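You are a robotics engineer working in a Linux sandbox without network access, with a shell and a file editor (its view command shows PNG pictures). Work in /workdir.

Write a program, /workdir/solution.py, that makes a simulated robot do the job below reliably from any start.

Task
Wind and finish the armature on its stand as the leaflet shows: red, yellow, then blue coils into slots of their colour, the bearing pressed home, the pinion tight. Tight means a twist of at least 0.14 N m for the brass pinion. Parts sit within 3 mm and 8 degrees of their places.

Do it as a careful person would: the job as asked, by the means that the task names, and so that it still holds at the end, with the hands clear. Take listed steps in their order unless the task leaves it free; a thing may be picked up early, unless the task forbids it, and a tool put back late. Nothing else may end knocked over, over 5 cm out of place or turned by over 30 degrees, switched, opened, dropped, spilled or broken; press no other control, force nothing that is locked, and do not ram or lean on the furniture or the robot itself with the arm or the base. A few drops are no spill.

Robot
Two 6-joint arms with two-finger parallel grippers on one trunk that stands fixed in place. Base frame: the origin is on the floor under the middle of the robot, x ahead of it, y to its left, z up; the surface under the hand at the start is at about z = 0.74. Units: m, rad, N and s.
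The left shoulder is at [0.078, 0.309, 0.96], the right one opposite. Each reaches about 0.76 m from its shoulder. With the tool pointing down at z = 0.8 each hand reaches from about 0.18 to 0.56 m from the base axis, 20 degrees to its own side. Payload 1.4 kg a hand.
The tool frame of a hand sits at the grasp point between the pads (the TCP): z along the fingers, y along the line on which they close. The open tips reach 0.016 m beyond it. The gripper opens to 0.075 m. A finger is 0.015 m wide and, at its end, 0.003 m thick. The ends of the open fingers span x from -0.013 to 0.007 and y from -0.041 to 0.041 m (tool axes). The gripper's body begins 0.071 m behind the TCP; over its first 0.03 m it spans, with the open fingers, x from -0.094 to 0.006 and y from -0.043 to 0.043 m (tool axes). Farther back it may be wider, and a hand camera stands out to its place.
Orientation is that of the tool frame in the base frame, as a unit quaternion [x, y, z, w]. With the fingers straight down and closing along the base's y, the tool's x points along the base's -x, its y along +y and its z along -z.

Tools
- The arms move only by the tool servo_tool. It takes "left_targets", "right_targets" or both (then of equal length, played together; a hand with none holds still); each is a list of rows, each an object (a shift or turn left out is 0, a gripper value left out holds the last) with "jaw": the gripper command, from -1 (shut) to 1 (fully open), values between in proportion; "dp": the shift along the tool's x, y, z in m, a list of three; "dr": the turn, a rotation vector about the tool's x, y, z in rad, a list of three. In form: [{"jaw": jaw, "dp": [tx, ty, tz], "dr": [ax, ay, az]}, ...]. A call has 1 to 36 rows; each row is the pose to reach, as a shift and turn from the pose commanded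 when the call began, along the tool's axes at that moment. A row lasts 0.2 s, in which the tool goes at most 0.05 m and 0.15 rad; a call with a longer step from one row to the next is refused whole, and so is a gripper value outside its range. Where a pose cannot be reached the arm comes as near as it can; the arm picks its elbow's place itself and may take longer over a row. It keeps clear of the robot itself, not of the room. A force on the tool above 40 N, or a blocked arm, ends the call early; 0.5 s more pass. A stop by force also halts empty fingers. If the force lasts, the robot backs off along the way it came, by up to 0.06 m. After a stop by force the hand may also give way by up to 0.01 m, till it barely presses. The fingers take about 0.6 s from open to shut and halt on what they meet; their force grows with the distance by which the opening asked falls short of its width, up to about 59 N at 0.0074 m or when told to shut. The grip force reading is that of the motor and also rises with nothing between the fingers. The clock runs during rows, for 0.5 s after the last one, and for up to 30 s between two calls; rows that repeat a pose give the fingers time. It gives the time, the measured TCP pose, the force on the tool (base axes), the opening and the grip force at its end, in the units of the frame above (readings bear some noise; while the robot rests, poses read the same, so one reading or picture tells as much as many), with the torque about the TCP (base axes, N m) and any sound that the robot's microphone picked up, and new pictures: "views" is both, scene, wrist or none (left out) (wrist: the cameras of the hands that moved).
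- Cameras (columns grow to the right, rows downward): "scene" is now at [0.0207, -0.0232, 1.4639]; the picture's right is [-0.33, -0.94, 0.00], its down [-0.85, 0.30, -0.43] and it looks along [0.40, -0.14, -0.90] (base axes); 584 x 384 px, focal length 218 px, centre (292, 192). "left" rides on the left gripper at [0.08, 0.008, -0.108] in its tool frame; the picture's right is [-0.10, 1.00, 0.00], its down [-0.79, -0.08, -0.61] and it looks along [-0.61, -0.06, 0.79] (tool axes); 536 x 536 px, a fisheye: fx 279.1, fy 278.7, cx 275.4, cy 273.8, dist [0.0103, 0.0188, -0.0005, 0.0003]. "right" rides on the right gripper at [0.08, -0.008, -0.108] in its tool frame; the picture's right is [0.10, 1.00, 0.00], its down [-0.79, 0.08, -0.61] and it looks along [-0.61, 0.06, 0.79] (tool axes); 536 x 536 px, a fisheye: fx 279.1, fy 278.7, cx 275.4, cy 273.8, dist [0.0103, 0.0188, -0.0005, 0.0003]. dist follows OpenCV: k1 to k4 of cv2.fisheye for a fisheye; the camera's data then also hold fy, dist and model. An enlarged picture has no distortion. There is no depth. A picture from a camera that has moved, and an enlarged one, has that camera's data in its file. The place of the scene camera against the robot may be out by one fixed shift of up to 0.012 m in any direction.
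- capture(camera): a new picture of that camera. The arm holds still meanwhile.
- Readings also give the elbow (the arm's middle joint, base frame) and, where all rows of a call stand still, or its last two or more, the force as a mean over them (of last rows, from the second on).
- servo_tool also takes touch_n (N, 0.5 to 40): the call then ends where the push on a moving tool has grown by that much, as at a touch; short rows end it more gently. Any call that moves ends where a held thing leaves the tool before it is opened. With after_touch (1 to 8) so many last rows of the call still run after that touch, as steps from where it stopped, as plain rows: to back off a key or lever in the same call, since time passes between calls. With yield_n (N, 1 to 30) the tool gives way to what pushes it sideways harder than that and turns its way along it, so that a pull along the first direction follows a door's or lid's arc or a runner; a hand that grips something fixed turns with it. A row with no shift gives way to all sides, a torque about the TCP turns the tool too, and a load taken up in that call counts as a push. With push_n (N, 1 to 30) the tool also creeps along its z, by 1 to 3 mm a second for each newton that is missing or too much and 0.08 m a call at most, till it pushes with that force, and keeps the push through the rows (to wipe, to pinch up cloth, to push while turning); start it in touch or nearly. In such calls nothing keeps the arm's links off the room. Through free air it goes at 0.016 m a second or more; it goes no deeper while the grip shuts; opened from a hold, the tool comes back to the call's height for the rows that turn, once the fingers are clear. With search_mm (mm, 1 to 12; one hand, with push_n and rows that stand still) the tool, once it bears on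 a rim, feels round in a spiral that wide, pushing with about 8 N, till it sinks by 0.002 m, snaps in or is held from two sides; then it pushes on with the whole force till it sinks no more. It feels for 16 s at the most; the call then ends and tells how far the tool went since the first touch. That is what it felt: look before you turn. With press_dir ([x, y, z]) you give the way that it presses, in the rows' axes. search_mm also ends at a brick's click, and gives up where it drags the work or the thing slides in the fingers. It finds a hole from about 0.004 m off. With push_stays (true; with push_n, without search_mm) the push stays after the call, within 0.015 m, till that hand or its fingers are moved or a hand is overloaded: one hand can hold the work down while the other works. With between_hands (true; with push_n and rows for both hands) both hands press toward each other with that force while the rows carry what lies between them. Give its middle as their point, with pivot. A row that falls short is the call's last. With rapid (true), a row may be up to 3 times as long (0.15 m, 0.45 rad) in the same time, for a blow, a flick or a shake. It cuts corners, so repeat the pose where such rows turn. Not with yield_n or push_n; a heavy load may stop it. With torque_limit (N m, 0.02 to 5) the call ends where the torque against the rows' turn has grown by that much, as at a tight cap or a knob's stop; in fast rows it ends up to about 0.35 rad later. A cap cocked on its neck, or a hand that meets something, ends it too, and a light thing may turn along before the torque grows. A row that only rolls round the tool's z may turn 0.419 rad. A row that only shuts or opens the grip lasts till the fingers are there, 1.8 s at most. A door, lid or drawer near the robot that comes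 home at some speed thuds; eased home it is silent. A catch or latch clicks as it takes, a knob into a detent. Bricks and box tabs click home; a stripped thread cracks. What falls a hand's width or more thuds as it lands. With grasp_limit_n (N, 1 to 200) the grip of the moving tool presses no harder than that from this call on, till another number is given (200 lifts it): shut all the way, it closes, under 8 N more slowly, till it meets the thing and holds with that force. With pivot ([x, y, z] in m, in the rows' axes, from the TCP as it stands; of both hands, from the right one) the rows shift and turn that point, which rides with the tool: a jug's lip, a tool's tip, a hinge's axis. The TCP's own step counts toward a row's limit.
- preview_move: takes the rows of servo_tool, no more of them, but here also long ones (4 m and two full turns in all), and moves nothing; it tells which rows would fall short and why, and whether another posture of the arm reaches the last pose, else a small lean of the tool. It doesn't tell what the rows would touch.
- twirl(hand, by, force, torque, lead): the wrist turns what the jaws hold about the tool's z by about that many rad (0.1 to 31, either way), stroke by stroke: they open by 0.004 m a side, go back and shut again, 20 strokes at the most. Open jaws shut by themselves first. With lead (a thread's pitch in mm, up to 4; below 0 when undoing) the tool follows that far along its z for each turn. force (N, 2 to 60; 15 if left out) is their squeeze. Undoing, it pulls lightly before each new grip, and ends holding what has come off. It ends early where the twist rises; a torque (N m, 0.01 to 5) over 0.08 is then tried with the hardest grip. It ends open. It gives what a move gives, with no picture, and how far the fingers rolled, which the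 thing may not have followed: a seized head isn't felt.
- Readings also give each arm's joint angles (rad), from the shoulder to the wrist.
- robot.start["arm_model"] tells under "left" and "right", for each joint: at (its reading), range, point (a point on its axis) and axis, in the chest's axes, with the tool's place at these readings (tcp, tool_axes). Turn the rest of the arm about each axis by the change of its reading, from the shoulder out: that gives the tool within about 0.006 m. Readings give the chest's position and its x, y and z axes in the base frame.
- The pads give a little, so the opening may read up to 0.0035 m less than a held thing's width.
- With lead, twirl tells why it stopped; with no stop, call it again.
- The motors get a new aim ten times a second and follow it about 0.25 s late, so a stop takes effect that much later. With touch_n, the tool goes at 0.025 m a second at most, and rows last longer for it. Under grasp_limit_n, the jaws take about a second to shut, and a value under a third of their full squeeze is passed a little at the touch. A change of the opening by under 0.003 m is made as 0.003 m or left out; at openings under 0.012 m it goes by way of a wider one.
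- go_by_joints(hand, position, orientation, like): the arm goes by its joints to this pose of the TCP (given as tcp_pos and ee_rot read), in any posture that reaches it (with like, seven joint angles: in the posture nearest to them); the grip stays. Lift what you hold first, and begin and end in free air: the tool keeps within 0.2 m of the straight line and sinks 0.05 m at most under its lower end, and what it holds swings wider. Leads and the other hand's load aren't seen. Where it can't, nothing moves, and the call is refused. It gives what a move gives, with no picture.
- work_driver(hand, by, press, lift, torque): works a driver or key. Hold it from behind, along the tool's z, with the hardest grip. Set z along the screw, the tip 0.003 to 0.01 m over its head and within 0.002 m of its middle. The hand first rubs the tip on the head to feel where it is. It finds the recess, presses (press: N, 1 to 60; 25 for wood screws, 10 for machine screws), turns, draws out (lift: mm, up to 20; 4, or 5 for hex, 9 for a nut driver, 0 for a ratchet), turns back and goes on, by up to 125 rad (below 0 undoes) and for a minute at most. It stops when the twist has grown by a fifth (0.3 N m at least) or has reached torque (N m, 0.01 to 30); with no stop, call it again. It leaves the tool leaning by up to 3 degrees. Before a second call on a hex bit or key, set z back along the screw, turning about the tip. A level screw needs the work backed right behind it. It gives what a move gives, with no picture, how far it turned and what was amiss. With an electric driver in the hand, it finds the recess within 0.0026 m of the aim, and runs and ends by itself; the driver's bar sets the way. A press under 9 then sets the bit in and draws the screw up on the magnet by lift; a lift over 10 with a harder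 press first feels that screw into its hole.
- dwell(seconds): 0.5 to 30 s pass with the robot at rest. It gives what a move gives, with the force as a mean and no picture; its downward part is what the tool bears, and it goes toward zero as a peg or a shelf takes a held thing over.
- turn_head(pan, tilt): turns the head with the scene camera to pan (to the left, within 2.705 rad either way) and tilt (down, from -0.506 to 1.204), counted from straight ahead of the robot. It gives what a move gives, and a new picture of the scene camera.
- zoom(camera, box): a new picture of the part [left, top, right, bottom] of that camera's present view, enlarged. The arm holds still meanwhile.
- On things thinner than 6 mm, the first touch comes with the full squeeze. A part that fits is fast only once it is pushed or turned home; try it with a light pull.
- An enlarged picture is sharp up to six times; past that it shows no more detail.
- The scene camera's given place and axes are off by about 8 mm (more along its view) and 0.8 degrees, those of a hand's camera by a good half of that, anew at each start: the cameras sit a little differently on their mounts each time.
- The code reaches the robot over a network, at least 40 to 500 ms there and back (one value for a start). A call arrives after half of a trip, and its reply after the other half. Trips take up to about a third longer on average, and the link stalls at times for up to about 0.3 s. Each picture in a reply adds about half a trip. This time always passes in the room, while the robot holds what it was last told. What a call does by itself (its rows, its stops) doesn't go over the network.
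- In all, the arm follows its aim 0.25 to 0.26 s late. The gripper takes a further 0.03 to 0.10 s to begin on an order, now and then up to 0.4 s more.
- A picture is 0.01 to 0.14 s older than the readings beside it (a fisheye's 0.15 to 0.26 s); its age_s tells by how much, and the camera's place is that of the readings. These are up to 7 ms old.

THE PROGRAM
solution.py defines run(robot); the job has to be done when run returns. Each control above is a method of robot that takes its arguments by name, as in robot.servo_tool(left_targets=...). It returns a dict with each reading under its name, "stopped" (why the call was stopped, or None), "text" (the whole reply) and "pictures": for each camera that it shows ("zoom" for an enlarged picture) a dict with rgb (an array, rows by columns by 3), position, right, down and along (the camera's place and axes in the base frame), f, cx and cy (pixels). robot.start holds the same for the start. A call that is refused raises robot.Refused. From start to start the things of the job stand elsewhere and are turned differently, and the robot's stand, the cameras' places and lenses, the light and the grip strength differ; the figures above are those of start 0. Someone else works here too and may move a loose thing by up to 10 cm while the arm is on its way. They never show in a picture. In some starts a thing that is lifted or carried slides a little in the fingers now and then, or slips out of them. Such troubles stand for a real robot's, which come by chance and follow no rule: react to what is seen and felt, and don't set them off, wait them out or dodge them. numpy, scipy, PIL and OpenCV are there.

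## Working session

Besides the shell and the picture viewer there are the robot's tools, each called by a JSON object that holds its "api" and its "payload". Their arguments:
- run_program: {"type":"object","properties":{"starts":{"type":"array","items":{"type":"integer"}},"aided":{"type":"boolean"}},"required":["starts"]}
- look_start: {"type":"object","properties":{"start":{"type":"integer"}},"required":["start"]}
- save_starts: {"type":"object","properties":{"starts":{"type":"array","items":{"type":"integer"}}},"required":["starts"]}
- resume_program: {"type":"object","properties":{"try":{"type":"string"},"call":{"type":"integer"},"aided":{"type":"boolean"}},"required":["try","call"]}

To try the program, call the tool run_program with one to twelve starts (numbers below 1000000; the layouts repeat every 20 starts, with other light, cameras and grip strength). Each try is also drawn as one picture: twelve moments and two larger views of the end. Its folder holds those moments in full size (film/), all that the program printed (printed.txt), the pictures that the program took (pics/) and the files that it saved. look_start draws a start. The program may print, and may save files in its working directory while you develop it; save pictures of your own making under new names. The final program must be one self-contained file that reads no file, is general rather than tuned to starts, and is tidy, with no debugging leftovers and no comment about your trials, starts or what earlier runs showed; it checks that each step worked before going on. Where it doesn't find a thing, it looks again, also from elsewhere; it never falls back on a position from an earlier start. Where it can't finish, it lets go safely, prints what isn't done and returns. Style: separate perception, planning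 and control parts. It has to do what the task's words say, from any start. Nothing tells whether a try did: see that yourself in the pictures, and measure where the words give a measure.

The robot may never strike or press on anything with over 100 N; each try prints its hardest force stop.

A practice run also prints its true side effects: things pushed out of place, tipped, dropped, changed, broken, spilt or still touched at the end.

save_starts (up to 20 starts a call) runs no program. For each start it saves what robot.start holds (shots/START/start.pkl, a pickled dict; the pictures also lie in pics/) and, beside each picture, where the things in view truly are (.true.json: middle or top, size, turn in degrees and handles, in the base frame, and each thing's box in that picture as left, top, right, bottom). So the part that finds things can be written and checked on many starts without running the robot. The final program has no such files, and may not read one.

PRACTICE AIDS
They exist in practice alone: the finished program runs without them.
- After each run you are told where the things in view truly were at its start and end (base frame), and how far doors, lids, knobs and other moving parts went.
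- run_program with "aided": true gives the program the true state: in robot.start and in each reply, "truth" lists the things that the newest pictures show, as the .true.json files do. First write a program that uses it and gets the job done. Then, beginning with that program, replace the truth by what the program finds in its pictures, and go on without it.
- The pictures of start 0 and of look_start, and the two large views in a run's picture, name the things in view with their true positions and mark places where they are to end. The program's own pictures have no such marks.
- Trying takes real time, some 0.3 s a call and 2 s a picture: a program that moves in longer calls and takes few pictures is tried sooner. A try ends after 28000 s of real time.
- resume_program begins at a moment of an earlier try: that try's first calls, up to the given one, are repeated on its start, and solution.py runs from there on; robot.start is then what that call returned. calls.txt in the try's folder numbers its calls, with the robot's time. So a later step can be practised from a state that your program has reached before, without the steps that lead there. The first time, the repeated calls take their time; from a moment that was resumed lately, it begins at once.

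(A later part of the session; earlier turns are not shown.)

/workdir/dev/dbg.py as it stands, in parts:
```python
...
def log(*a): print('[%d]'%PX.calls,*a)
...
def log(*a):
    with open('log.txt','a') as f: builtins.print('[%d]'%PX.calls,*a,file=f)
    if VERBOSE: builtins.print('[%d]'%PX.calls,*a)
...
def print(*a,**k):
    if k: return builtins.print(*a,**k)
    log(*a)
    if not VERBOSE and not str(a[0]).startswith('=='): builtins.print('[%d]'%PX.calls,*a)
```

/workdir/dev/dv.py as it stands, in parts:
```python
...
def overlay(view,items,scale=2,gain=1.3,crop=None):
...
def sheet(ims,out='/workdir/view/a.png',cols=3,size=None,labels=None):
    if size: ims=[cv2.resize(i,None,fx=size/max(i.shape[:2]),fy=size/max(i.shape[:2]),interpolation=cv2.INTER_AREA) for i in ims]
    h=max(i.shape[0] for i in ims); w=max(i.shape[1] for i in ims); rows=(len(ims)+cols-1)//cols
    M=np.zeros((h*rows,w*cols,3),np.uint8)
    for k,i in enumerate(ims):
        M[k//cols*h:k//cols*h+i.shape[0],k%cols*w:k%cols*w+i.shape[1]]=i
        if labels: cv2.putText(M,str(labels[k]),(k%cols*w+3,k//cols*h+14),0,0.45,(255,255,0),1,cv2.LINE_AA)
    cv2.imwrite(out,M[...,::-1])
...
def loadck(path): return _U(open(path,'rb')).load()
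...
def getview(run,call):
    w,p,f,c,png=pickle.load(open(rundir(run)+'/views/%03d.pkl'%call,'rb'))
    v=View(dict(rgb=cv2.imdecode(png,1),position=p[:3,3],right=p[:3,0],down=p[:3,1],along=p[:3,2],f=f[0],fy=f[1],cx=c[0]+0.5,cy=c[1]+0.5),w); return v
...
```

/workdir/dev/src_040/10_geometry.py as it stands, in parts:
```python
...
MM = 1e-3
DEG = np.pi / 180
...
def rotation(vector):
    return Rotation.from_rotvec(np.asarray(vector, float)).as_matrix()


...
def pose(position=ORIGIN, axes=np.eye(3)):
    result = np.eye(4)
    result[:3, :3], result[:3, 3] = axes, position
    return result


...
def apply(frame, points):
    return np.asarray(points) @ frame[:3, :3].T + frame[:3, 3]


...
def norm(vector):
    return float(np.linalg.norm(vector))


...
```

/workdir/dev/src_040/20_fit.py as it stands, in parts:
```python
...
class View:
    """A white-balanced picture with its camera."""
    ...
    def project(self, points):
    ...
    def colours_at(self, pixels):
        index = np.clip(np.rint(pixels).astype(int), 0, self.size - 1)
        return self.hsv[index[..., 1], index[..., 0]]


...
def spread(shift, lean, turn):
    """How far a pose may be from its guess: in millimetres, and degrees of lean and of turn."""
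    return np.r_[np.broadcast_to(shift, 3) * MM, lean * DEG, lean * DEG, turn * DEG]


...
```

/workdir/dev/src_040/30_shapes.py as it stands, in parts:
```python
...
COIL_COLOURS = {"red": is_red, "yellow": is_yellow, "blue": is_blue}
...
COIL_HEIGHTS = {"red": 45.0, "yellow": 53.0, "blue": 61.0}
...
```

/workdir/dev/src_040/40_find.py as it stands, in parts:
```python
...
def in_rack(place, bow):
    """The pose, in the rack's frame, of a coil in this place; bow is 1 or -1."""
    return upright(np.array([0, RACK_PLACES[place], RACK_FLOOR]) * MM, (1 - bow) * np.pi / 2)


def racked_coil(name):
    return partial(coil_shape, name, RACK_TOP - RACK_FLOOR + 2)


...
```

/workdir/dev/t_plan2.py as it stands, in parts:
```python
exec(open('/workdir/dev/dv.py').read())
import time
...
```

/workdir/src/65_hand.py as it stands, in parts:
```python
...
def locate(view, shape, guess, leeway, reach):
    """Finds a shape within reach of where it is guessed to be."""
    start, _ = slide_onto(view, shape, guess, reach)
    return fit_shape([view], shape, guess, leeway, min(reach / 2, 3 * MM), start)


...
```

{"api": "run_program", "payload": {"starts": [15,16,17,20,21,22,23,24,25,26,27,28]}}

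```text
start 15: the program ran to its end; ended at 1521 s after 607 calls; force stops 0; side effects: none; picture: runs/044_start15/film.png
truly, at the start (base frame, m): unwound core middle [0.53, -0.26, 0.828], turned -70.0 degrees; red sleeved coil middle [0.495, 0.038, 0.768], turned 0.0 degrees; red sleeved coil middle [0.495, 0.08, 0.768], turned 0.0 degrees; yellow sleeved coil middle [0.495, 0.122, 0.772], turned 0.0 degrees; yellow sleeved coil middle [0.495, 0.164, 0.772], turned 0.0 degrees; blue sleeved coil middle [0.495, 0.206, 0.776], turned 0.0 degrees; blue sleeved coil middle [0.495, 0.248, 0.776], turned 0.0 degrees; binding band middle [0.548, -0.35, 0.746], turned -78.0 degrees; shaft collar middle [0.565, -0.102, 0.744], turned -111.0 degrees; cooling fan middle [0.457, -0.36, 0.745], turned -130.0 degrees; ball bearing middle [0.339, -0.413, 0.744], turned -106.0 degrees; brass pinion middle [0.518, -0.46, 0.749], turned -73.0 degrees
truly, at the end (base frame, m): unwound core middle [0.455, -0.1, 0.833], turned -92.0 degrees; red sleeved coil middle [0.463, -0.101, 0.834], turned -92.0 degrees; red sleeved coil middle [0.446, -0.1, 0.834], turned 87.0 degrees; yellow sleeved coil middle [0.459, -0.093, 0.838], turned -32.0 degrees; yellow sleeved coil middle [0.45, -0.107, 0.838], turned 148.0 degrees; binding band middle [0.455, -0.1, 0.852], turned -44.0 degrees; shaft collar middle [0.454, -0.1, 0.879], turned -108.0 degrees; cooling fan middle [0.454, -0.1, 0.887], turned -96.0 degrees; ball bearing middle [0.454, -0.1, 0.897], turned -60.0 degrees; brass pinion middle [0.454, -0.1, 0.91], turned -31.0 degrees
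[184] trying again: the left hand does not come to rest where it should
[304] trying again: the band is not seen where it should be
[462]    [462] heard snap

start 16: the program ran to its end; ended at 491 s after 252 calls; force stops 0; side effects: none; picture: runs/044_start16/film.png
truly, at the start (base frame, m): unwound core middle [0.53, -0.26, 0.828], turned -70.0 degrees; red sleeved coil middle [0.495, 0.038, 0.768], turned 0.0 degrees; red sleeved coil middle [0.495, 0.08, 0.768], turned 0.0 degrees; yellow sleeved coil middle [0.495, 0.122, 0.772], turned 0.0 degrees; yellow sleeved coil middle [0.495, 0.164, 0.772], turned 0.0 degrees; blue sleeved coil middle [0.495, 0.206, 0.776], turned 0.0 degrees; blue sleeved coil middle [0.495, 0.248, 0.776], turned 0.0 degrees; binding band middle [0.466, -0.391, 0.746], turned -114.0 degrees; shaft collar middle [0.304, -0.099, 0.744], turned -90.0 degrees; cooling fan middle [0.453, -0.28, 0.745], turned -94.0 degrees; ball bearing middle [0.378, -0.274, 0.744], turned -100.0 degrees; brass pinion middle [0.388, -0.401, 0.749], turned -57.0 degrees
truly, at the end (base frame, m): unwound core middle [0.455, -0.1, 0.832], turned -90.0 degrees; red sleeved coil middle [0.496, 0.038, 0.768], turned 0.0 degrees; red sleeved coil middle [0.463, -0.1, 0.834], turned -90.0 degrees; yellow sleeved coil middle [0.495, 0.122, 0.772], turned 0.0 degrees; yellow sleeved coil middle [0.495, 0.164, 0.772], turned 0.0 degrees; blue sleeved coil middle [0.495, 0.207, 0.776], turned 0.0 degrees; blue sleeved coil middle [0.495, 0.248, 0.776], turned 0.0 degrees; binding band middle [0.466, -0.391, 0.746], turned -114.0 degrees; shaft collar middle [0.304, -0.099, 0.744], turned -90.0 degrees; cooling fan middle [0.453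, -0.28, 0.745], turned -94.0 degrees; ball bearing middle [0.378, -0.274, 0.744], turned -100.0 degrees; brass pinion middle [0.388, -0.401, 0.749], turned -57.0 degrees
[77] trying again: the coil's place is not seen where it should be
[108] trying again: the coil's place is not seen where it should be
[139] trying again: the coil's place is not seen where it should be
[170] trying again: the coil's place is not seen where it should be
[201] trying again: the coil's place is not seen where it should be
[232] trying again: the coil's place is not seen where it should be
[252] stopped, since it went amiss too often; not done: the red coils, the yellow coils, the blue coils, the band, the collar, the fan, the bearing, the pinion

start 17: the program ran to its end; ended at 1126 s after 541 calls; force stops 0; side effects: none; picture: runs/044_start17/film.png
truly, at the start (base frame, m): unwound core middle [0.53, -0.26, 0.828], turned -70.0 degrees; red sleeved coil middle [0.495, 0.038, 0.768], turned 0.0 degrees; red sleeved coil middle [0.495, 0.08, 0.768], turned 0.0 degrees; yellow sleeved coil middle [0.495, 0.122, 0.772], turned 0.0 degrees; yellow sleeved coil middle [0.495, 0.164, 0.772], turned 0.0 degrees; blue sleeved coil middle [0.495, 0.206, 0.776], turned 0.0 degrees; blue sleeved coil middle [0.495, 0.248, 0.776], turned 0.0 degrees; binding band middle [0.529, -0.399, 0.746], turned -119.0 degrees; shaft collar middle [0.368, -0.095, 0.744], turned -111.0 degrees; cooling fan middle [0.344, -0.252, 0.745], turned -70.0 degrees; ball bearing middle [0.415, -0.388, 0.744], turned -79.0 degrees; brass pinion middle [0.403, -0.492, 0.749], turned -62.0 degrees
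truly, at the end (base frame, m): unwound core middle [0.455, -0.1, 0.833], turned -92.0 degrees; red sleeved coil middle [0.446, -0.099, 0.834], turned 88.0 degrees; red sleeved coil middle [0.463, -0.101, 0.834], turned -92.0 degrees; yellow sleeved coil middle [0.459, -0.093, 0.838], turned -33.0 degrees; yellow sleeved coil middle [0.45, -0.107, 0.838], turned 148.0 degrees; blue sleeved coil middle [0.451, -0.093, 0.842], turned 28.0 degrees; binding band middle [0.455, -0.1, 0.852], turned -82.0 degrees; shaft collar middle [0.454, -0.1, 0.879], turned -180.0 degrees; cooling fan middle [0.454, -0.1, 0.887], turned -54.0 degrees; ball bearing middle [0.454, -0.1, 0.897], turned -39.0 degrees; brass pinion middle [0.454, -0.1, 0.91], turned -4.0 degrees
[410]    [410] heard snap

start 20: the program ran to its end; ended at 1087 s after 576 calls; force stops 0; side effects: none; picture: runs/044_start20/film.png
truly, at the start (base frame, m): unwound core middle [0.53, -0.26, 0.828], turned -70.0 degrees; red sleeved coil middle [0.495, 0.038, 0.768], turned 0.0 degrees; red sleeved coil middle [0.495, 0.08, 0.768], turned 0.0 degrees; yellow sleeved coil middle [0.495, 0.122, 0.772], turned 0.0 degrees; yellow sleeved coil middle [0.495, 0.164, 0.772], turned 0.0 degrees; blue sleeved coil middle [0.495, 0.206, 0.776], turned 0.0 degrees; blue sleeved coil middle [0.495, 0.248, 0.776], turned 0.0 degrees; binding band middle [0.587, -0.377, 0.746], turned -82.0 degrees; shaft collar middle [0.541, -0.127, 0.744], turned -74.0 degrees; cooling fan middle [0.365, -0.255, 0.745], turned -73.0 degrees; ball bearing middle [0.405, -0.44, 0.744], turned -118.0 degrees; brass pinion middle [0.394, -0.352, 0.749], turned -117.0 degrees
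truly, at the end (base frame, m): unwound core middle [0.455, -0.1, 0.833], turned -92.0 degrees; red sleeved coil middle [0.463, -0.101, 0.834], turned -92.0 degrees; red sleeved coil middle [0.446, -0.099, 0.834], turned 88.0 degrees; yellow sleeved coil middle [0.459, -0.092, 0.838], turned -33.0 degrees; yellow sleeved coil middle [0.451, -0.107, 0.838], turned 147.0 degrees; binding band middle [0.455, -0.099, 0.852], turned -50.0 degrees; shaft collar middle [0.454, -0.099, 0.879], turned -114.0 degrees; cooling fan middle [0.454, -0.099, 0.887], turned -57.0 degrees; ball bearing middle [0.454, -0.1, 0.897], turned -69.0 degrees; brass pinion middle [0.454, -0.1, 0.91], turned -84.0 degrees
[449]    [449] heard snap

start 21: the program ran to its end; ended at 1065 s after 504 calls; force stops 0; side effects: none; picture: runs/044_start21/film.png
truly, at the start (base frame, m): unwound core middle [0.53, -0.26, 0.828], turned -70.0 degrees; red sleeved coil middle [0.495, 0.038, 0.768], turned 0.0 degrees; red sleeved coil middle [0.495, 0.08, 0.768], turned 0.0 degrees; yellow sleeved coil middle [0.495, 0.122, 0.772], turned 0.0 degrees; yellow sleeved coil middle [0.495, 0.164, 0.772], turned 0.0 degrees; blue sleeved coil middle [0.495, 0.206, 0.776], turned 0.0 degrees; blue sleeved coil middle [0.495, 0.248, 0.776], turned 0.0 degrees; binding band middle [0.519, -0.423, 0.746], turned -88.0 degrees; shaft collar middle [0.339, -0.116, 0.744], turned -93.0 degrees; cooling fan middle [0.434, -0.284, 0.745], turned -73.0 degrees; ball bearing middle [0.455, -0.438, 0.744], turned -68.0 degrees; brass pinion middle [0.386, -0.361, 0.749], turned -103.0 degrees; leaflet middle [0.711, -0.161, 0.873], turned -90.0 degrees
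truly, at the end (base frame, m): unwound core middle [0.455, -0.101, 0.833], turned -92.0 degrees; red sleeved coil middle [0.446, -0.101, 0.834], turned 88.0 degrees; red sleeved coil middle [0.463, -0.101, 0.834], turned -92.0 degrees; yellow sleeved coil middle [0.459, -0.094, 0.838], turned -32.0 degrees; yellow sleeved coil middle [0.45, -0.107, 0.838], turned 148.0 degrees; blue sleeved coil middle [0.451, -0.093, 0.842], turned 28.0 degrees; binding band middle [0.455, -0.101, 0.852], turned -49.0 degrees; shaft collar middle [0.455, -0.101, 0.879], turned -103.0 degrees; cooling fan middle [0.455, -0.1, 0.887], turned -52.0 degrees; ball bearing middle [0.454, -0.101, 0.897], turned -26.0 degrees; brass pinion middle [0.454, -0.101, 0.91], turned -68.0 degrees
[355]    [355] heard snap

start 22: the program ran to its end; ended at 87 s after 54 calls; force stops 0; side effects: none; picture: runs/044_start22/film.png
truly, at the start (base frame, m): unwound core middle [0.53, -0.26, 0.828], turned -70.0 degrees; red sleeved coil middle [0.495, 0.038, 0.768], turned 0.0 degrees; red sleeved coil middle [0.495, 0.08, 0.768], turned 0.0 degrees; yellow sleeved coil middle [0.495, 0.122, 0.772], turned 0.0 degrees; yellow sleeved coil middle [0.495, 0.164, 0.772], turned 0.0 degrees; blue sleeved coil middle [0.495, 0.206, 0.776], turned 0.0 degrees; blue sleeved coil middle [0.495, 0.248, 0.776], turned 0.0 degrees; binding band middle [0.468, -0.395, 0.746], turned -109.0 degrees; shaft collar middle [0.317, -0.109, 0.744], turned -81.0 degrees; cooling fan middle [0.339, -0.214, 0.745], turned -113.0 degrees; ball bearing middle [0.368, -0.319, 0.744], turned -78.0 degrees; brass pinion middle [0.559, -0.455, 0.749], turned -74.0 degrees
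truly, at the end (base frame, m): unwound core middle [0.455, -0.1, 0.832], turned -90.0 degrees; red sleeved coil middle [0.495, 0.038, 0.768], turned 0.0 degrees; red sleeved coil middle [0.495, 0.08, 0.768], turned 0.0 degrees; yellow sleeved coil middle [0.495, 0.122, 0.772], turned 0.0 degrees; yellow sleeved coil middle [0.495, 0.164, 0.772], turned 0.0 degrees; blue sleeved coil middle [0.495, 0.206, 0.776], turned 0.0 degrees; blue sleeved coil middle [0.495, 0.248, 0.776], turned 0.0 degrees; binding band middle [0.468, -0.395, 0.746], turned -109.0 degrees; shaft collar middle [0.317, -0.109, 0.744], turned -81.0 degrees; cooling fan middle [0.339, -0.214, 0.745], turned -113.0 degrees; ball bearing middle [0.368, -0.319, 0.744], turned -78.0 degrees; brass pinion middle [0.559, -0.455, 0.749], turned -74.0 degrees
[50] stopped, since a red coil is missing; not done: the red coils, the yellow coils, the blue coils, the band, the collar, the fan, the bearing, the pinion

start 23: the program ran to its end; ended at 1145 s after 536 calls; force stops 0; side effects: none; picture: runs/044_start23/film.png
truly, at the start (base frame, m): unwound core middle [0.53, -0.26, 0.828], turned -70.0 degrees; red sleeved coil middle [0.495, 0.038, 0.768], turned 0.0 degrees; red sleeved coil middle [0.495, 0.08, 0.768], turned 0.0 degrees; yellow sleeved coil middle [0.495, 0.122, 0.772], turned 0.0 degrees; yellow sleeved coil middle [0.495, 0.164, 0.772], turned 0.0 degrees; blue sleeved coil middle [0.495, 0.206, 0.776], turned 0.0 degrees; blue sleeved coil middle [0.495, 0.248, 0.776], turned 0.0 degrees; binding band middle [0.549, -0.379, 0.746], turned -127.0 degrees; shaft collar middle [0.322, -0.123, 0.744], turned -88.0 degrees; cooling fan middle [0.375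, -0.262, 0.745], turned -71.0 degrees; ball bearing middle [0.364, -0.346, 0.744], turned -111.0 degrees; brass pinion middle [0.625, -0.439, 0.749], turned -65.0 degrees; leaflet middle [0.749, -0.047, 0.873], turned -101.0 degrees
truly, at the end (base frame, m): unwound core middle [0.455, -0.1, 0.833], turned -92.0 degrees; red sleeved coil middle [0.447, -0.1, 0.834], turned 87.0 degrees; red sleeved coil middle [0.464, -0.1, 0.834], turned -92.0 degrees; yellow sleeved coil middle [0.46, -0.093, 0.838], turned -32.0 degrees; yellow sleeved coil middle [0.451, -0.107, 0.838], turned 147.0 degrees; blue sleeved coil middle [0.459, -0.108, 0.842], turned -152.0 degrees; binding band middle [0.456, -0.1, 0.852], turned -93.0 degrees; shaft collar middle [0.455, -0.1, 0.879], turned -97.0 degrees; cooling fan middle [0.455, -0.1, 0.887], turned -52.0 degrees; ball bearing middle [0.455, -0.1, 0.897], turned -77.0 degrees; brass pinion middle [0.455, -0.1, 0.91], turned -26.0 degrees
[361]    [361] heard snap

start 24: the program ran to its end; ended at 1178 s after 555 calls; force stops 0; side effects: none; picture: runs/044_start24/film.png
truly, at the start (base frame, m): unwound core middle [0.53, -0.26, 0.828], turned -70.0 degrees; red sleeved coil middle [0.495, 0.038, 0.768], turned 0.0 degrees; red sleeved coil middle [0.495, 0.08, 0.768], turned 0.0 degrees; yellow sleeved coil middle [0.495, 0.122, 0.772], turned 0.0 degrees; yellow sleeved coil middle [0.495, 0.164, 0.772], turned 0.0 degrees; blue sleeved coil middle [0.495, 0.206, 0.776], turned 0.0 degrees; blue sleeved coil middle [0.495, 0.248, 0.776], turned 0.0 degrees; binding band middle [0.541, -0.409, 0.746], turned -100.0 degrees; shaft collar middle [0.538, -0.157, 0.744], turned -71.0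 degrees; cooling fan middle [0.43, -0.308, 0.745], turned -55.0 degrees; ball bearing middle [0.393, -0.427, 0.744], turned -59.0 degrees; brass pinion middle [0.404, -0.488, 0.749], turned -106.0 degrees
truly, at the end (base frame, m): unwound core middle [0.455, -0.1, 0.832], turned -92.0 degrees; red sleeved coil middle [0.447, -0.1, 0.834], turned 87.0 degrees; red sleeved coil middle [0.463, -0.101, 0.834], turned -92.0 degrees; yellow sleeved coil middle [0.459, -0.093, 0.838], turned -33.0 degrees; yellow sleeved coil middle [0.45, -0.107, 0.838], turned 148.0 degrees; blue sleeved coil middle [0.451, -0.092, 0.842], turned 28.0 degrees; binding band middle [0.455, -0.1, 0.852], turned -49.0 degrees; shaft collar middle [0.455, -0.1, 0.879], turned -79.0 degrees; cooling fan middle [0.455, -0.1, 0.887], turned -31.0 degrees; ball bearing middle [0.455, -0.1, 0.897], turned -11.0 degrees; brass pinion middle [0.455, -0.1, 0.91], turned -45.0 degrees
[215] trying again: the band is not seen where it should be
[424]    [424] heard snap

start 25: the program ran to its end; ended at 1158 s after 552 calls; force stops 0; side effects: none; picture: runs/044_start25/film.png
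truly, at the start (base frame, m): unwound core middle [0.53, -0.26, 0.828], turned -70.0 degrees; red sleeved coil middle [0.495, 0.038, 0.768], turned 0.0 degrees; red sleeved coil middle [0.495, 0.08, 0.768], turned 0.0 degrees; yellow sleeved coil middle [0.495, 0.122, 0.772], turned 0.0 degrees; yellow sleeved coil middle [0.495, 0.164, 0.772], turned 0.0 degrees; blue sleeved coil middle [0.495, 0.206, 0.776], turned 0.0 degrees; blue sleeved coil middle [0.495, 0.248, 0.776], turned 0.0 degrees; binding band middle [0.515, -0.349, 0.746], turned -82.0 degrees; shaft collar middle [0.564, -0.095, 0.744], turned -79.0 degrees; cooling fan middle [0.346, -0.284, 0.745], turned -125.0 degrees; ball bearing middle [0.494, -0.441, 0.744], turned -101.0 degrees; brass pinion middle [0.637, -0.397, 0.749], turned -63.0 degrees
truly, at the end (base frame, m): unwound core middle [0.455, -0.1, 0.833], turned -92.0 degrees; red sleeved coil middle [0.463, -0.101, 0.834], turned -92.0 degrees; red sleeved coil middle [0.446, -0.099, 0.834], turned 88.0 degrees; yellow sleeved coil middle [0.459, -0.093, 0.838], turned -32.0 degrees; yellow sleeved coil middle [0.451, -0.107, 0.838], turned 147.0 degrees; binding band middle [0.456, -0.099, 0.852], turned -52.0 degrees; shaft collar middle [0.454, -0.1, 0.879], turned -90.0 degrees; cooling fan middle [0.454, -0.1, 0.887], turned -104.0 degrees; ball bearing middle [0.454, -0.1, 0.897], turned -61.0 degrees; brass pinion middle [0.454, -0.1, 0.91], turned -27.0 degrees
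[426]    [426] heard snap

start 26: the program ran to its end; ended at 1240 s after 543 calls; force stops 0; side effects: none; picture: runs/044_start26/film.png
truly, at the start (base frame, m): unwound core middle [0.53, -0.26, 0.828], turned -70.0 degrees; red sleeved coil middle [0.495, 0.038, 0.768], turned 0.0 degrees; red sleeved coil middle [0.495, 0.08, 0.768], turned 0.0 degrees; yellow sleeved coil middle [0.495, 0.122, 0.772], turned 0.0 degrees; yellow sleeved coil middle [0.495, 0.164, 0.772], turned 0.0 degrees; blue sleeved coil middle [0.495, 0.206, 0.776], turned 0.0 degrees; blue sleeved coil middle [0.495, 0.248, 0.776], turned 0.0 degrees; binding band middle [0.599, -0.396, 0.746], turned -108.0 degrees; shaft collar middle [0.41, -0.208, 0.744], turned -62.0 degrees; cooling fan middle [0.422, -0.284, 0.745], turned -93.0 degrees; ball bearing middle [0.487, -0.417, 0.744], turned -91.0 degrees; brass pinion middle [0.427, -0.394, 0.749], turned -96.0 degrees
truly, at the end (base frame, m): unwound core middle [0.455, -0.1, 0.832], turned -92.0 degrees; red sleeved coil middle [0.447, -0.1, 0.834], turned 87.0 degrees; red sleeved coil middle [0.463, -0.1, 0.834], turned -92.0 degrees; yellow sleeved coil middle [0.46, -0.093, 0.838], turned -32.0 degrees; yellow sleeved coil middle [0.45, -0.107, 0.838], turned 148.0 degrees; blue sleeved coil middle [0.451, -0.093, 0.842], turned 28.0 degrees; blue sleeved coil middle [0.459, -0.108, 0.842], turned -153.0 degrees; binding band middle [0.456, -0.1, 0.852], turned -73.0 degrees; shaft collar middle [0.455, -0.1, 0.879], turned -52.0 degrees; cooling fan middle [0.455, -0.101, 0.887], turned -71.0 degrees; ball bearing middle [0.455, -0.1, 0.897], turned -51.0 degrees; brass pinion middle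 [0.455, -0.1, 0.91], turned -58.0 degrees
[374]    [374] heard snap

start 27: the program ran to its end; ended at 1177 s after 576 calls; force stops 0; side effects: none; picture: runs/044_start27/film.png
truly, at the start (base frame, m): unwound core middle [0.53, -0.26, 0.828], turned -70.0 degrees; red sleeved coil middle [0.495, 0.038, 0.768], turned 0.0 degrees; red sleeved coil middle [0.495, 0.08, 0.768], turned 0.0 degrees; yellow sleeved coil middle [0.495, 0.122, 0.772], turned 0.0 degrees; yellow sleeved coil middle [0.495, 0.164, 0.772], turned 0.0 degrees; blue sleeved coil middle [0.495, 0.206, 0.776], turned 0.0 degrees; blue sleeved coil middle [0.495, 0.248, 0.776], turned 0.0 degrees; binding band middle [0.532, -0.362, 0.746], turned -102.0 degrees; shaft collar middle [0.539, -0.086, 0.744], turned -115.0 degrees; cooling fan middle [0.407, -0.36, 0.745], turned -97.0 degrees; ball bearing middle [0.353, -0.274, 0.744], turned -58.0 degrees; brass pinion middle [0.543, -0.446, 0.749], turned -125.0 degrees
truly, at the end (base frame, m): unwound core middle [0.455, -0.1, 0.833], turned -92.0 degrees; red sleeved coil middle [0.446, -0.1, 0.834], turned 88.0 degrees; red sleeved coil middle [0.463, -0.1, 0.834], turned -93.0 degrees; yellow sleeved coil middle [0.459, -0.093, 0.838], turned -32.0 degrees; yellow sleeved coil middle [0.451, -0.108, 0.838], turned 147.0 degrees; blue sleeved coil middle [0.451, -0.093, 0.842], turned 28.0 degrees; binding band middle [0.456, -0.1, 0.852], turned -71.0 degrees; shaft collar middle [0.454, -0.1, 0.879], turned -130.0 degrees; cooling fan middle [0.454, -0.1, 0.887], turned -62.0 degrees; ball bearing middle [0.455, -0.1, 0.897], turned -39.0 degrees; brass pinion middle [0.454, -0.1, 0.91], turned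 -86.0 degrees
[365]    [365] heard snap
[375] trying again: the pinion is not seen where it should be

start 28: the program ran to its end; ended at 1087 s after 600 calls; force stops 0; side effects: none; picture: runs/044_start28/film.png
truly, at the start (base frame, m): unwound core middle [0.53, -0.26, 0.828], turned -70.0 degrees; red sleeved coil middle [0.495, 0.038, 0.768], turned 0.0 degrees; red sleeved coil middle [0.495, 0.08, 0.768], turned 0.0 degrees; yellow sleeved coil middle [0.495, 0.122, 0.772], turned 0.0 degrees; yellow sleeved coil middle [0.495, 0.164, 0.772], turned 0.0 degrees; blue sleeved coil middle [0.495, 0.206, 0.776], turned 0.0 degrees; blue sleeved coil middle [0.495, 0.248, 0.776], turned 0.0 degrees; binding band middle [0.553, -0.417, 0.746], turned -102.0 degrees; shaft collar middle [0.425, -0.259, 0.744], turned -102.0 degrees; cooling fan middle [0.466, -0.359, 0.745], turned -99.0 degrees; ball bearing middle [0.399, -0.395, 0.744], turned -106.0 degrees; brass pinion middle [0.39, -0.478, 0.749], turned -79.0 degrees
truly, at the end (base frame, m): unwound core middle [0.455, -0.1, 0.833], turned -92.0 degrees; red sleeved coil middle [0.446, -0.1, 0.834], turned 87.0 degrees; red sleeved coil middle [0.463, -0.101, 0.834], turned -92.0 degrees; yellow sleeved coil middle [0.459, -0.093, 0.838], turned -32.0 degrees; yellow sleeved coil middle [0.45, -0.108, 0.838], turned 147.0 degrees; blue sleeved coil middle [0.45, -0.093, 0.842], turned 28.0 degrees; blue sleeved coil middle [0.458, -0.108, 0.842], turned -152.0 degrees; binding band middle [0.455, -0.101, 0.852], turned -64.0 degrees; shaft collar middle [0.454, -0.1, 0.879], turned -82.0 degrees; cooling fan middle [0.454, -0.101, 0.887], turned -64.0 degrees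; ball bearing middle [0.454, -0.1, 0.897], turned -66.0 degrees; brass pinion middle [0.454, -0.1, 0.91], turned -27.0 degrees
[364]    [364] heard snap
```

```bash
cd /workdir; grep -v 'in hand' runs/044_start16/log.txt | sed -n '12,32p' | cut -c1-120; grep -E '^\[7[0-9]\]' runs/044_start16/fits/log.txt | cut -c1-100; head -12 runs/044_start22/log.txt| cut -c1-100; cat > dev/t.py <<'E'
exec(open('/workdir/dev/dv.py').read())
import re
ims=[]
for f in sorted(glob.glob('/workdir/runs/044_start16/fits/07[5-7]*.jpg'))[:2]: ims.append(cv2.imread(f)[...,::-1])
calls,job=loadck('/workdir/runs/044_start22/ck_prepare.pkl'); b=job.bench; print(b.coils)
rack=b.places['rack']
n=[int(l[1:l.index(']')]) for l in open('/workdir/runs/044_start22/log.txt') if 'found rack' in l][0]
v=getview('044_start22',n+1)
ims.append(overlay(v,[(racked_coil(nm),rack@in_rack(p,1)) for p,nm in enumerate(['red','red','yellow','yellow','blue','blue'])],scale=1,gain=1.5))
sheet(ims,cols=3,size=600)
E
python3 dev/t.py
```

```text
[29]   calibrate right core [ 2.4 -4.8 -1.8] [-0.3  0.3  0.4]
[29] == checkpoint prepare call 29
[29] --- core right 30 11
[46]   core seated [-0.4 -0.8 -3.5] [-0.4  0.5 -0.1]
[47] == checkpoint mount_core call 47
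[47] --- red 1 None 0 right 36 -2.8
[52]   at coil [ 0.6  0.4 -0.8] [0.2 0.2 0.1] dq [ -0.2   1.6 -13.3   3.9  -0.3   2.9] F [-2.  -0.8 -0.2] w 64.4
[56]   coil in mouth [ 2.1  2.1 32.2] [-0.   0.   1.2]
[58]   coil in mouth [-0.1  1.  23.9] [0.1 0.1 0.1]
[60]   coil in mouth [0.3 0.2 6.2] [ 0.4  0.1 -0.2]
[62]   coil in mouth [ -0.3  -0.3 -14.9] [-1.  -0.4 -0.1]
[64]   coil seated 0.66 [-0.1 -0.3 -0.1] [-1.3  0.1  0.1]
[65] --- red 0 None 0 left 40 -13.4
[72]   at coil [ 0.4 -0.2  0.7] [-0.1  0.1 -0. ] dq [  1.1  -0.5 -12.6   5.4   2.1   7.3] F [-1.  -0.1  0.5] w 64.0
[77] trying again: the coil's place is not seen where it should be
[87]   found band [ 470.7 -382.7  740. ] 0.86 0.96
[88]   found fan [ 456.1 -273.   740. ] 0.92 1.00
[89]   found bearing [ 383.  -267.1  740. ] 0.91 0.81
[90]   found pinion [ 393.7 -392.2  740. ] 0.83 0.94
[92]   found collar [307.5 -95.  740. ] 0.94 0.93
[96]   found rack [493.9 141.3 740. ] 0.54 0.84
[71] coil share 0.98 off [ 0.2  0.2 -0. ] [ 0.   0.1 -0. ] doubt [0.1 0.4 0.1] [0.6 0.1 0.3]
[77] core share 0.07 off [-0.2 -0.8  9.5] [-1.5  0.2 -0.1] doubt [2.  0.9 1.3] [0.7 1.4 1.8]
[6]   found stand [448.  -97.7 740. ] 0.62 0.94
[7]   found core [ 517.8 -252.1  842. ] 0.61 0.89
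[10]   found rack [486.1 135.4 740. ] 0.34 0.82
[13]   found band [ 458.9 -385.9  740. ] 0.85 0.97
[14]   found fan [ 333.5 -208.4  740. ] 0.84 1.00
[15]   found bearing [ 361.9 -311.3  740. ] 0.91 0.86
[16]   found pinion [ 547.2 -444.2  740. ] 0.78 0.88
[18]   found collar [ 313.2 -105.3  740. ] 0.91 0.93
[21]   calibrate left stand [2.  1.4 0.3] [ 0.2  2.3 -2.5]
[23]   calibrate left rack [ 2.5  7.7 -4.4] [-0.3  0.2 -0.6]
[27]   calibrate right stand [ 6.6 -2.   2. ] [-1.1 -0.2  2. ]
[29]   calibrate right core [ 7.1 -5.9 -2.8] [-0.3  0.3  0.3]
{1: ('red', 1), 2: ('yellow', 1), 3: ('yellow', 1), 4: ('blue', 1), 5: ('blue', 1)}
```

View /workdir/view/a.png

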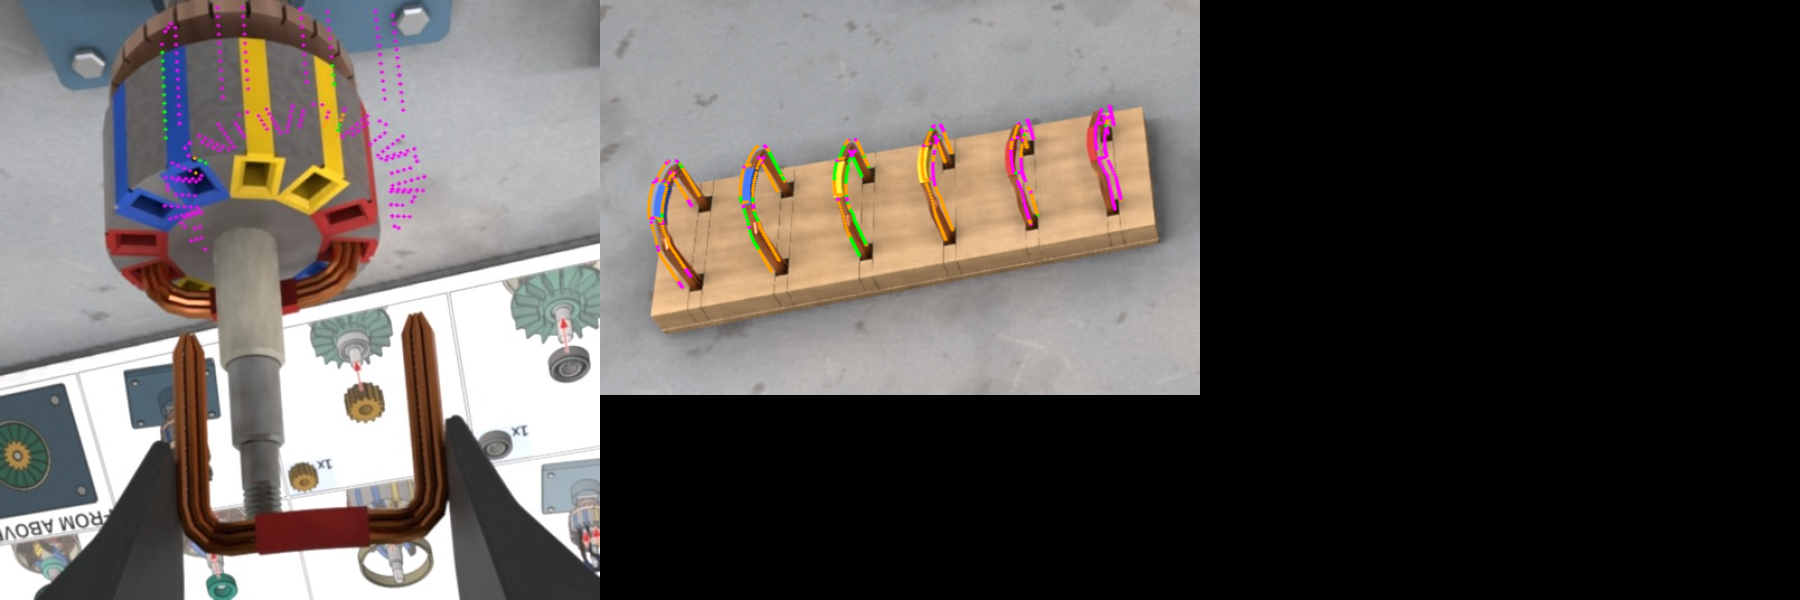

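```bash
cd /workdir; grep 'calibrate\|found [src]' runs/044_start16/log.txt | head -7| cut -c1-100; cat > dev/t.py <<'E'
exec(open('/workdir/dev/dv.py').read())
import re
for d in sorted(glob.glob('/workdir/runs/044*')+glob.glob('/workdir/runs/040*')):
    fits={}
    for l in open(d+'/fits/log.txt'):
        m=re.match(r'\[(\d+)\] (\w+) share ([\d.]+) off \[(.*?)\]',l); fits.setdefault(int(m[1]),[]).append((m[2],float(m[3]),np.array(m[4].split(),float)))
    out={'l':[],'r':[]}; L=open(d+'/log.txt').read().splitlines(); side=None
    for l in L:
        m=re.match(r'\[(\d+)\] --- (red|yellow|blue) .* (left|right)',l)
        if m: side=m[3][0]; first=True; c0=int(m[1])
        m=re.match(r'\[(\d+)\]   coil in mouth',l)
        if m and first:
            first=False; f=fits[int(m[1])][0]; c=[fits[k][0] for k in sorted(fits) if k>c0][0]
            out[side].append('%.0f/%s%.0f'%(norm(c[2]),f[0][0],norm(f[2])))
    print(d[-7:],'L',' '.join(out['l']),' R',' '.join(out['r']))
E
python3 dev/t.py; sed -n '/^\[17[0-9]\]/,/^\[184\]/p' runs/044_start15/log.txt | grep -v 'in hand' | cut -c1-100; grep -- '---' runs/044_start15/log.txt | cut -c1-60 | tr '\n' ';'
```

```text
[6]   found stand [458.  -95.5 740. ] 0.79 0.89
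[7]   found core [ 530.8 -251.6  842. ] 0.75 0.89
[10]   found rack [493.9 141.2 740. ] 0.55 0.83
[18]   found collar [307.5 -95.  740. ] 0.94 0.93
[21]   calibrate left stand [-3.  18.1 -6. ] [4.6 2.6 0.5]
[23]   calibrate left rack [ 7.6  4.5 -4.4] [ 0.1  0.3 -0.3]
[27]   calibrate right stand [1.1 5.  9. ] [ 1.5 -2.6 -1.1]
start10 L 3/c5 3/r1 4/c4 3/c4  R 7/c1 9/c2 9/c2
start11 L 3/c4  R 5/c1
start12 L 4/c5  R 7/c6
start13 L 2/c3 2/r0 3/c2 1/r1 2/c3  R 4/c1 6/c2 6/c2
start14 L 2/c4 2/r1 3/c3 3/r3 3/c3  R 5/c1 6/c1 7/c1
_start3 L 2/c2 3/r2 2/c2 5/c3  R 6/c2 6/c3 8/c3
_start4 L 2/c3 3/r1 3/c3 4/c3  R 6/c2 6/c2 7/c1
_start5 L 2/c5 4/r3 4/c6 7/c6  R 13/c5 13/c5 14/c5
_start6 L 2/c2 2/r1 2/c2 2/r1 2/c3  R 3/c1 4/c1 4/c1
_start7 L 2/c5 3/r3 3/c4 4/c5  R 11/c2 12/c3 12/c2
_start8 L 3/c4 3/r3 5/c4 4/c4  R 9/c2 11/c3 10/c3
_start9 L 1/c1 2/r1 1/c0 1/c1  R 5/c2 7/c3 7/c3
start15 L 3/c4 3/r3 4/r3 3/r4 3/c4 4/c4  R 5/c1 4/c1 5/c1
start16 L   R 8/c1
start17 L 3/c3 3/r4 3/r1 4/c3 4/r2 3/c2  R 5/c2 5/c2 5/c2
start20 L 3/c6 2/r1 2/r4 4/c3 3/r2 3/c3  R 6/c2 5/c3 5/c2
start21 L 2/c4 3/r3 3/c4 4/c5  R 11/c4 11/c4 11/c4
start22 L   R 
start23 L 2/c2 2/r4 2/r2 2/c3 3/c3  R 8/c3 8/c3 8/c3
start24 L 2/c2 3/r2 2/c2 4/c1  R 5/c3 6/c3 6/c3
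start25 L 2/c2 5/r3 3/c3 7/c3  R 3/c1 5/c1 4/c2
start26 L 1/c3 2/r1 1/c4 2/c4  R 6/c1 7/c1 6/c2
start27 L 3/c5 4/r2 4/c5 5/c6  R 13/c1 15/c4 14/c4
start28 L 3/c4 3/r2 2/r1 3/c1 2/c2  R 4/c1 5/c2 5/c2
[171]   coil in mouth [-1.2  1.2  8.3] [-0.6  0.4  0.1]
[181]   coil in mouth [ 1.9 -1.1  5.4] [-0.5 -0.1  0.2]
[184] trying again: the left hand does not come to rest where it should
[28] --- core right 30 10;[46] --- red 1 None 1 left 36 -4.0;[71] --- red 0 None 0 right 28 -5.0;[94] --- yellow 2 (0, 1) 0 left 28 -0.2;[116] --- yellow 0 None 0 right 32 -3.7;[142] --- yellow 3 (0, -1) 0 left 8 -11.1;[202] --- yellow 3 (0, -1) 0 left 8 -11.1;[230] --- yellow 0 None 0 right 32 -3.6;[255] --- blue 4 None 0 left 32 -1.0;[280] --- blue 5 None 0 left 32 -9.8;[300] --- band right 20 -5 27;[314] --- band right 20 -12 27;[346] --- collar right 20 22 27;[398] --- fan right 20 -8 27;[428] --- bearing right 20 -21 27;[470] --- pinion right 20 -19 27;
```

```bash
cd /workdir; awk -F'[][]' '$2>=142 && $2<=184' runs/044_start15/log.txt | grep -v 'in hand' | cut -c1-80; cat > dev/t.py <<'E'
import pickle,numpy as np,glob
np.set_printoptions(precision=0,suppress=True,linewidth=200)
f=open('/workdir/runs/044_start15/moves.pkl','rb')
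while True:
    try: c,side,q0,path,q1,leads,w,learn,aim=pickle.load(f)
    except EOFError: break
    if 153<=c<=184: print(c,'q',np.degrees(path[-1]),'move',(path[-1]-q0)*1e3,'miss',(path[-1]-q1)*1e3,len(path))
E
python3 dev/t.py | cut -c1-150
```

```text
[142] --- yellow 3 (0, -1) 0 left 8 -11.1
[148]   at coil [ 0.2 -1.  -0.9] [-0.1  0.1 -0.2] dq [ 2.7 -1.4 -3.9  1.1  2.5  
[153]   coil in mouth [ 6.5 -1.4 28.4] [-1.3 -0.7  0. ]
[155]   coil in mouth [ 0.5  0.7 24. ] [ 0.  -0.2 -0.2]
[157]   coil in mouth [ 0.7 -0.5  2.3] [ 0.4 -0.3 -0.1]
[159]   coil in mouth [ 2.9 -2.1  3.5] [-0.4 -0.6 -0.2]
[162]   coil in mouth [ 0.2 -0.1  0.8] [-0.2 -0.2 -0.2]
[164]   coil in mouth [ 2.  -0.8  1.7] [-0.2 -0.4  0.2]
[166]   coil in mouth [1.2 0.2 4.9] [-0.7 -0.1  0.1]
[171]   coil in mouth [-1.2  1.2  8.3] [-0.6  0.4  0.1]
[181]   coil in mouth [ 1.9 -1.1  5.4] [-0.5 -0.1  0.2]
[184] trying again: the left hand does not come to rest where it should
154 q [ 33.  61.  43.  68.  79. -56.] move [ -9.  -4.  24. -42. -12.  -9.] miss [-1.  3. -7.  5.  2. -0.] 3
156 q [ 33.  61.  47.  63.  79. -56.] move [ -0.   1.  69. -74.   3.   3.] miss [-1. -7. -3.  3. -1.  2.] 4
158 q [ 33.  61.  47.  64.  80. -56.] move [  3.   2. -19.  15.   8.   5.] miss [-0. -6.  1. -9.  1.  3.] 2
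160 q [ 33.  62.  46.  64.  80. -56.] move [  0.   0.   0. -12.   0.   0.] miss [-1.  1. -2.  7.  0. -0.] 3
161 q [ 33.  62.  47.  64.  80. -56.] move [0. 0. 0. 5. 0. 0.] miss [-1. -3. -5.  8.  0.  0.] 3
163 q [ 33.  61.  47.  64.  80. -56.] move [-0. -9. -3.  8. -1.  4.] miss [-0. -6. -4.  1. -1. -1.] 1
165 q [ 33.  61.  46.  64.  80. -56.] move [-1. -5. -8.  5.  0. -3.] miss [-0.  2. -8.  5.  1. -3.] 1
167 q [ 33.  61.  47.  64.  80. -56.] move [ 0.  0.  0. -3.  4.  0.] miss [  0.   1.  -1. -10.  -2.   0.] 3
168 q [ 33.  61.  47.  63.  80. -56.] move [  0.   0.   0. -11.   0.   0.] miss [ 0. -1.  2.  0.  0.  0.] 3
169 q [ 33.  61.  47.  64.  80. -56.] move [ 0.  0.  0.  2. -3.  0.] miss [ 0. -0.  1. -3.  5.  0.] 3
170 q [ 33.  61.  47.  64.  80. -56.] move [0. 0. 0. 0. 4. 0.] miss [-0.  3. -2.  1. -0. -0.] 3
172 q [ 33.  61.  47.  64.  80. -56.] move [0. 0. 0. 6. 0. 0.] miss [-1. -2. 12. -3. -2.  0.] 3
173 q [ 33.  61.  46.  65.  80. -56.] move [0. 0. 0. 9. 0. 0.] miss [ 0.  1. -1. -2. -0. -0.] 3
174 q [ 33.  61.  46.  65.  80. -56.] move [ 0.  0.  0. -2.  0.  0.] miss [ 1.  2.  0. -9.  0.  0.] 3
175 q [ 33.  61.  46.  65.  80. -56.] move [ 0.  0.  0. -8.  0.  0.] miss [-1.  0. -0. -8.  0. -0.] 3
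176 q [ 33.  61.  46.  65.  80. -56.] move [ 0.  0.  0. -8.  0.  0.] miss [-1. -4. -7. -3. -0.  0.] 3
177 q [ 33.  61.  47.  64.  80. -56.] move [  0.   0.   0. -12.   0.   0.] miss [-1.  1. -4. -4. -0. -0.] 3
178 q [ 33.  61.  47.  64.  80. -56.] move [ 0.  0.  0. -7.  5.  0.] miss [ 0.  1. -1.  4. -5. -0.] 3
179 q [ 33.  61.  47.  64.  80. -56.] move [ 0.  0.  0.  4. -5.  0.] miss [ 0. -2.  1.  6.  2. -0.] 3
180 q [ 33.  61.  47.  64.  80. -56.] move [0. 0. 0. 6. 0. 0.] miss [-1.  2. -3.  1.  0.  0.] 3
182 q [ 33.  61.  47.  63.  80. -56.] move [ 0.  0.  0. -8.  0.  0.] miss [-0. -0.  5.  0. -0. -0.] 3
183 q [ 33.  61.  47.  64.  80. -56.] move [0. 0. 0. 5. 0. 0.] miss [ 0.  0.  4. -7.  0. -0.] 3
184 q [ 33.  61.  47.  64.  80. -56.] move [ 0.  0.  0. -2.  0.  0.] miss [ 0.  2. -6.  6. -0.  0.] 3
```

```bash
cd /workdir; cat > dev/t.py <<'E'
exec(open('/workdir/dev/dv.py').read())
import time
def scores(view,rack,place):
    out={}
    for name,tint in COIL_COLOURS.items():
        sleeve=np.array([(x,0,COIL_HEIGHTS[name]-z) for x in range(-8,9,2) for z in (0.5,2,3.5)])
        showing=max(tint(view.colours_at(view.project(apply(rack@in_rack(place,1),(sleeve+lean*Y)*MM)))).mean() for lean in range(-12,13,2))
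        if showing>0.4:
            for bow in (1,-1):
                fits=[]
                for lean in (-6,0,6):
                    g=rack@in_rack(place,bow)@pose((0,0,0.012),rotation(lean*DEG*X))@pose((0,0,-0.012))
                    fits.append(locate(view,racked_coil(name),g,spread(1.5,3,2),3*MM).share)
                out[name,bow]=round(showing,2),round(max(fits),2)
    return out
for d in sorted(glob.glob('/workdir/runs/044*')+glob.glob('/workdir/runs/040*')):
    calls,job=loadck(d+'/ck_prepare.pkl'); rack=job.bench.places['rack']
    n=[int(l[1:l.index(']')]) for l in open(d+'/log.txt') if 'found rack' in l][0]
    run=d.split('/')[-1]
    v=getview(run+'/',n+1) if 0 else None
    w,p,f,c,png=pickle.load(open(d+'/views/%03d.pkl'%(n+1),'rb'))
    v=View(dict(rgb=cv2.imdecode(png,1),position=p[:3,3],right=p[:3,0],down=p[:3,1],along=p[:3,2],f=f[0],fy=f[1],cx=c[0]+0.5,cy=c[1]+0.5),w)
    t=time.time(); row=[]
    for place in range(6):
        s=scores(v,rack,place); names={k[0] for k in s}
        row.append(' '.join('%s%.1f:%.2f/%.2f'%(nm[0],s[nm,1][0],s[nm,1][1],s[nm,-1][1]) for nm in names) or '---')
    print(run[-7:],' | '.join(row),'%.0f'%(time.time()-t))
E
python3 dev/t.py
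```

```text
start10 r1.0:0.80/0.45 | r1.0:0.84/0.47 | y1.0:0.74/0.42 | y1.0:0.78/0.43 | b1.0:0.80/0.49 | b1.0:0.80/0.47 1
start11 r1.0:0.81/0.40 | r1.0:0.84/0.43 | y1.0:0.76/0.42 | y1.0:0.81/0.45 | b1.0:0.80/0.47 | b1.0:0.89/0.54 1
start12 r1.0:0.81/0.39 | r1.0:0.85/0.46 | y1.0:0.74/0.45 | y1.0:0.80/0.44 | b1.0:0.81/0.48 | b1.0:0.80/0.45 1
start13 r1.0:0.83/0.43 | r1.0:0.85/0.42 | y1.0:0.80/0.43 | y1.0:0.81/0.44 | b1.0:0.79/0.45 | b1.0:0.80/0.46 1
start14 r1.0:0.78/0.39 | r1.0:0.85/0.45 | y1.0:0.76/0.43 | y1.0:0.81/0.45 | b1.0:0.80/0.47 | b1.0:0.80/0.47 1
_start3 r1.0:0.80/0.43 | r1.0:0.84/0.44 | y1.0:0.74/0.45 | y1.0:0.78/0.45 | b1.0:0.80/0.50 | b1.0:0.84/0.49 1
_start4 r1.0:0.77/0.39 | r1.0:0.86/0.48 | y1.0:0.79/0.43 | y1.0:0.80/0.42 | b1.0:0.81/0.48 | b1.0:0.80/0.47 1
_start5 r1.0:0.79/0.39 | r1.0:0.84/0.43 | y1.0:0.72/0.42 | y1.0:0.78/0.42 | b1.0:0.80/0.45 | b1.0:0.79/0.43 1
_start6 r1.0:0.78/0.39 | r1.0:0.85/0.43 | y1.0:0.77/0.42 | y1.0:0.80/0.44 | b1.0:0.80/0.48 | b1.0:0.82/0.47 1
_start7 r1.0:0.78/0.42 | r1.0:0.84/0.45 | y1.0:0.72/0.43 | y1.0:0.78/0.43 | b1.0:0.78/0.44 | b1.0:0.79/0.43 1
_start8 r1.0:0.79/0.39 | r1.0:0.85/0.44 | y1.0:0.73/0.42 | y1.0:0.78/0.44 | b1.0:0.80/0.48 | b1.0:0.79/0.46 1
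_start9 r1.0:0.77/0.42 | r1.0:0.86/0.47 | y1.0:0.75/0.45 | y1.0:0.77/0.45 | b1.0:0.81/0.50 | b1.0:0.81/0.47 1
start15 r1.0:0.82/0.45 | r1.0:0.85/0.43 | y1.0:0.76/0.44 | y1.0:0.78/0.45 | b1.0:0.78/0.48 | b1.0:0.80/0.48 1
start16 r1.0:0.80/0.42 | r1.0:0.83/0.39 | y1.0:0.76/0.42 | y1.0:0.80/0.43 | b1.0:0.81/0.48 | b1.0:0.80/0.47 1
start17 r1.0:0.77/0.42 | r1.0:0.85/0.45 | y1.0:0.75/0.45 | y1.0:0.79/0.44 | b1.0:0.80/0.48 | b1.0:0.81/0.46 1
start20 r1.0:0.82/0.45 | r1.0:0.86/0.43 | y1.0:0.77/0.45 | y1.0:0.80/0.45 | b1.0:0.80/0.50 | b1.0:0.80/0.46 1
start21 r1.0:0.78/0.41 | r1.0:0.84/0.45 | y1.0:0.72/0.43 | y1.0:0.78/0.43 | b1.0:0.79/0.48 | b1.0:0.79/0.44 1
start22 r1.0:0.80/0.39 | r1.0:0.83/0.43 | y1.0:0.72/0.42 | y1.0:0.78/0.42 | b1.0:0.80/0.44 | b1.0:0.79/0.43 1
start23 r1.0:0.79/0.43 | r1.0:0.84/0.44 | y1.0:0.80/0.44 | y1.0:0.78/0.45 | b1.0:0.87/0.49 | b1.0:0.80/0.47 1
start24 r1.0:0.78/0.40 | r1.0:0.85/0.45 | y1.0:0.78/0.42 | y1.0:0.81/0.43 | b1.0:0.82/0.48 | b1.0:0.81/0.47 1
start25 r1.0:0.79/0.44 | r1.0:0.85/0.46 | y1.0:0.75/0.45 | y1.0:0.82/0.44 | b1.0:0.79/0.52 | b1.0:0.91/0.56 1
start26 r1.0:0.80/0.45 | r1.0:0.85/0.45 | y1.0:0.74/0.43 | y1.0:0.80/0.46 | b1.0:0.81/0.50 | b1.0:0.93/0.54 1
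start27 r1.0:0.76/0.39 | r1.0:0.84/0.45 | y1.0:0.73/0.45 | y1.0:0.80/0.44 | b1.0:0.78/0.48 | b1.0:0.78/0.48 1
start28 r1.0:0.77/0.42 | r1.0:0.85/0.43 | y1.0:0.76/0.45 | y1.0:0.80/0.44 | b1.0:0.82/0.49 | b1.0:0.81/0.47 1
```

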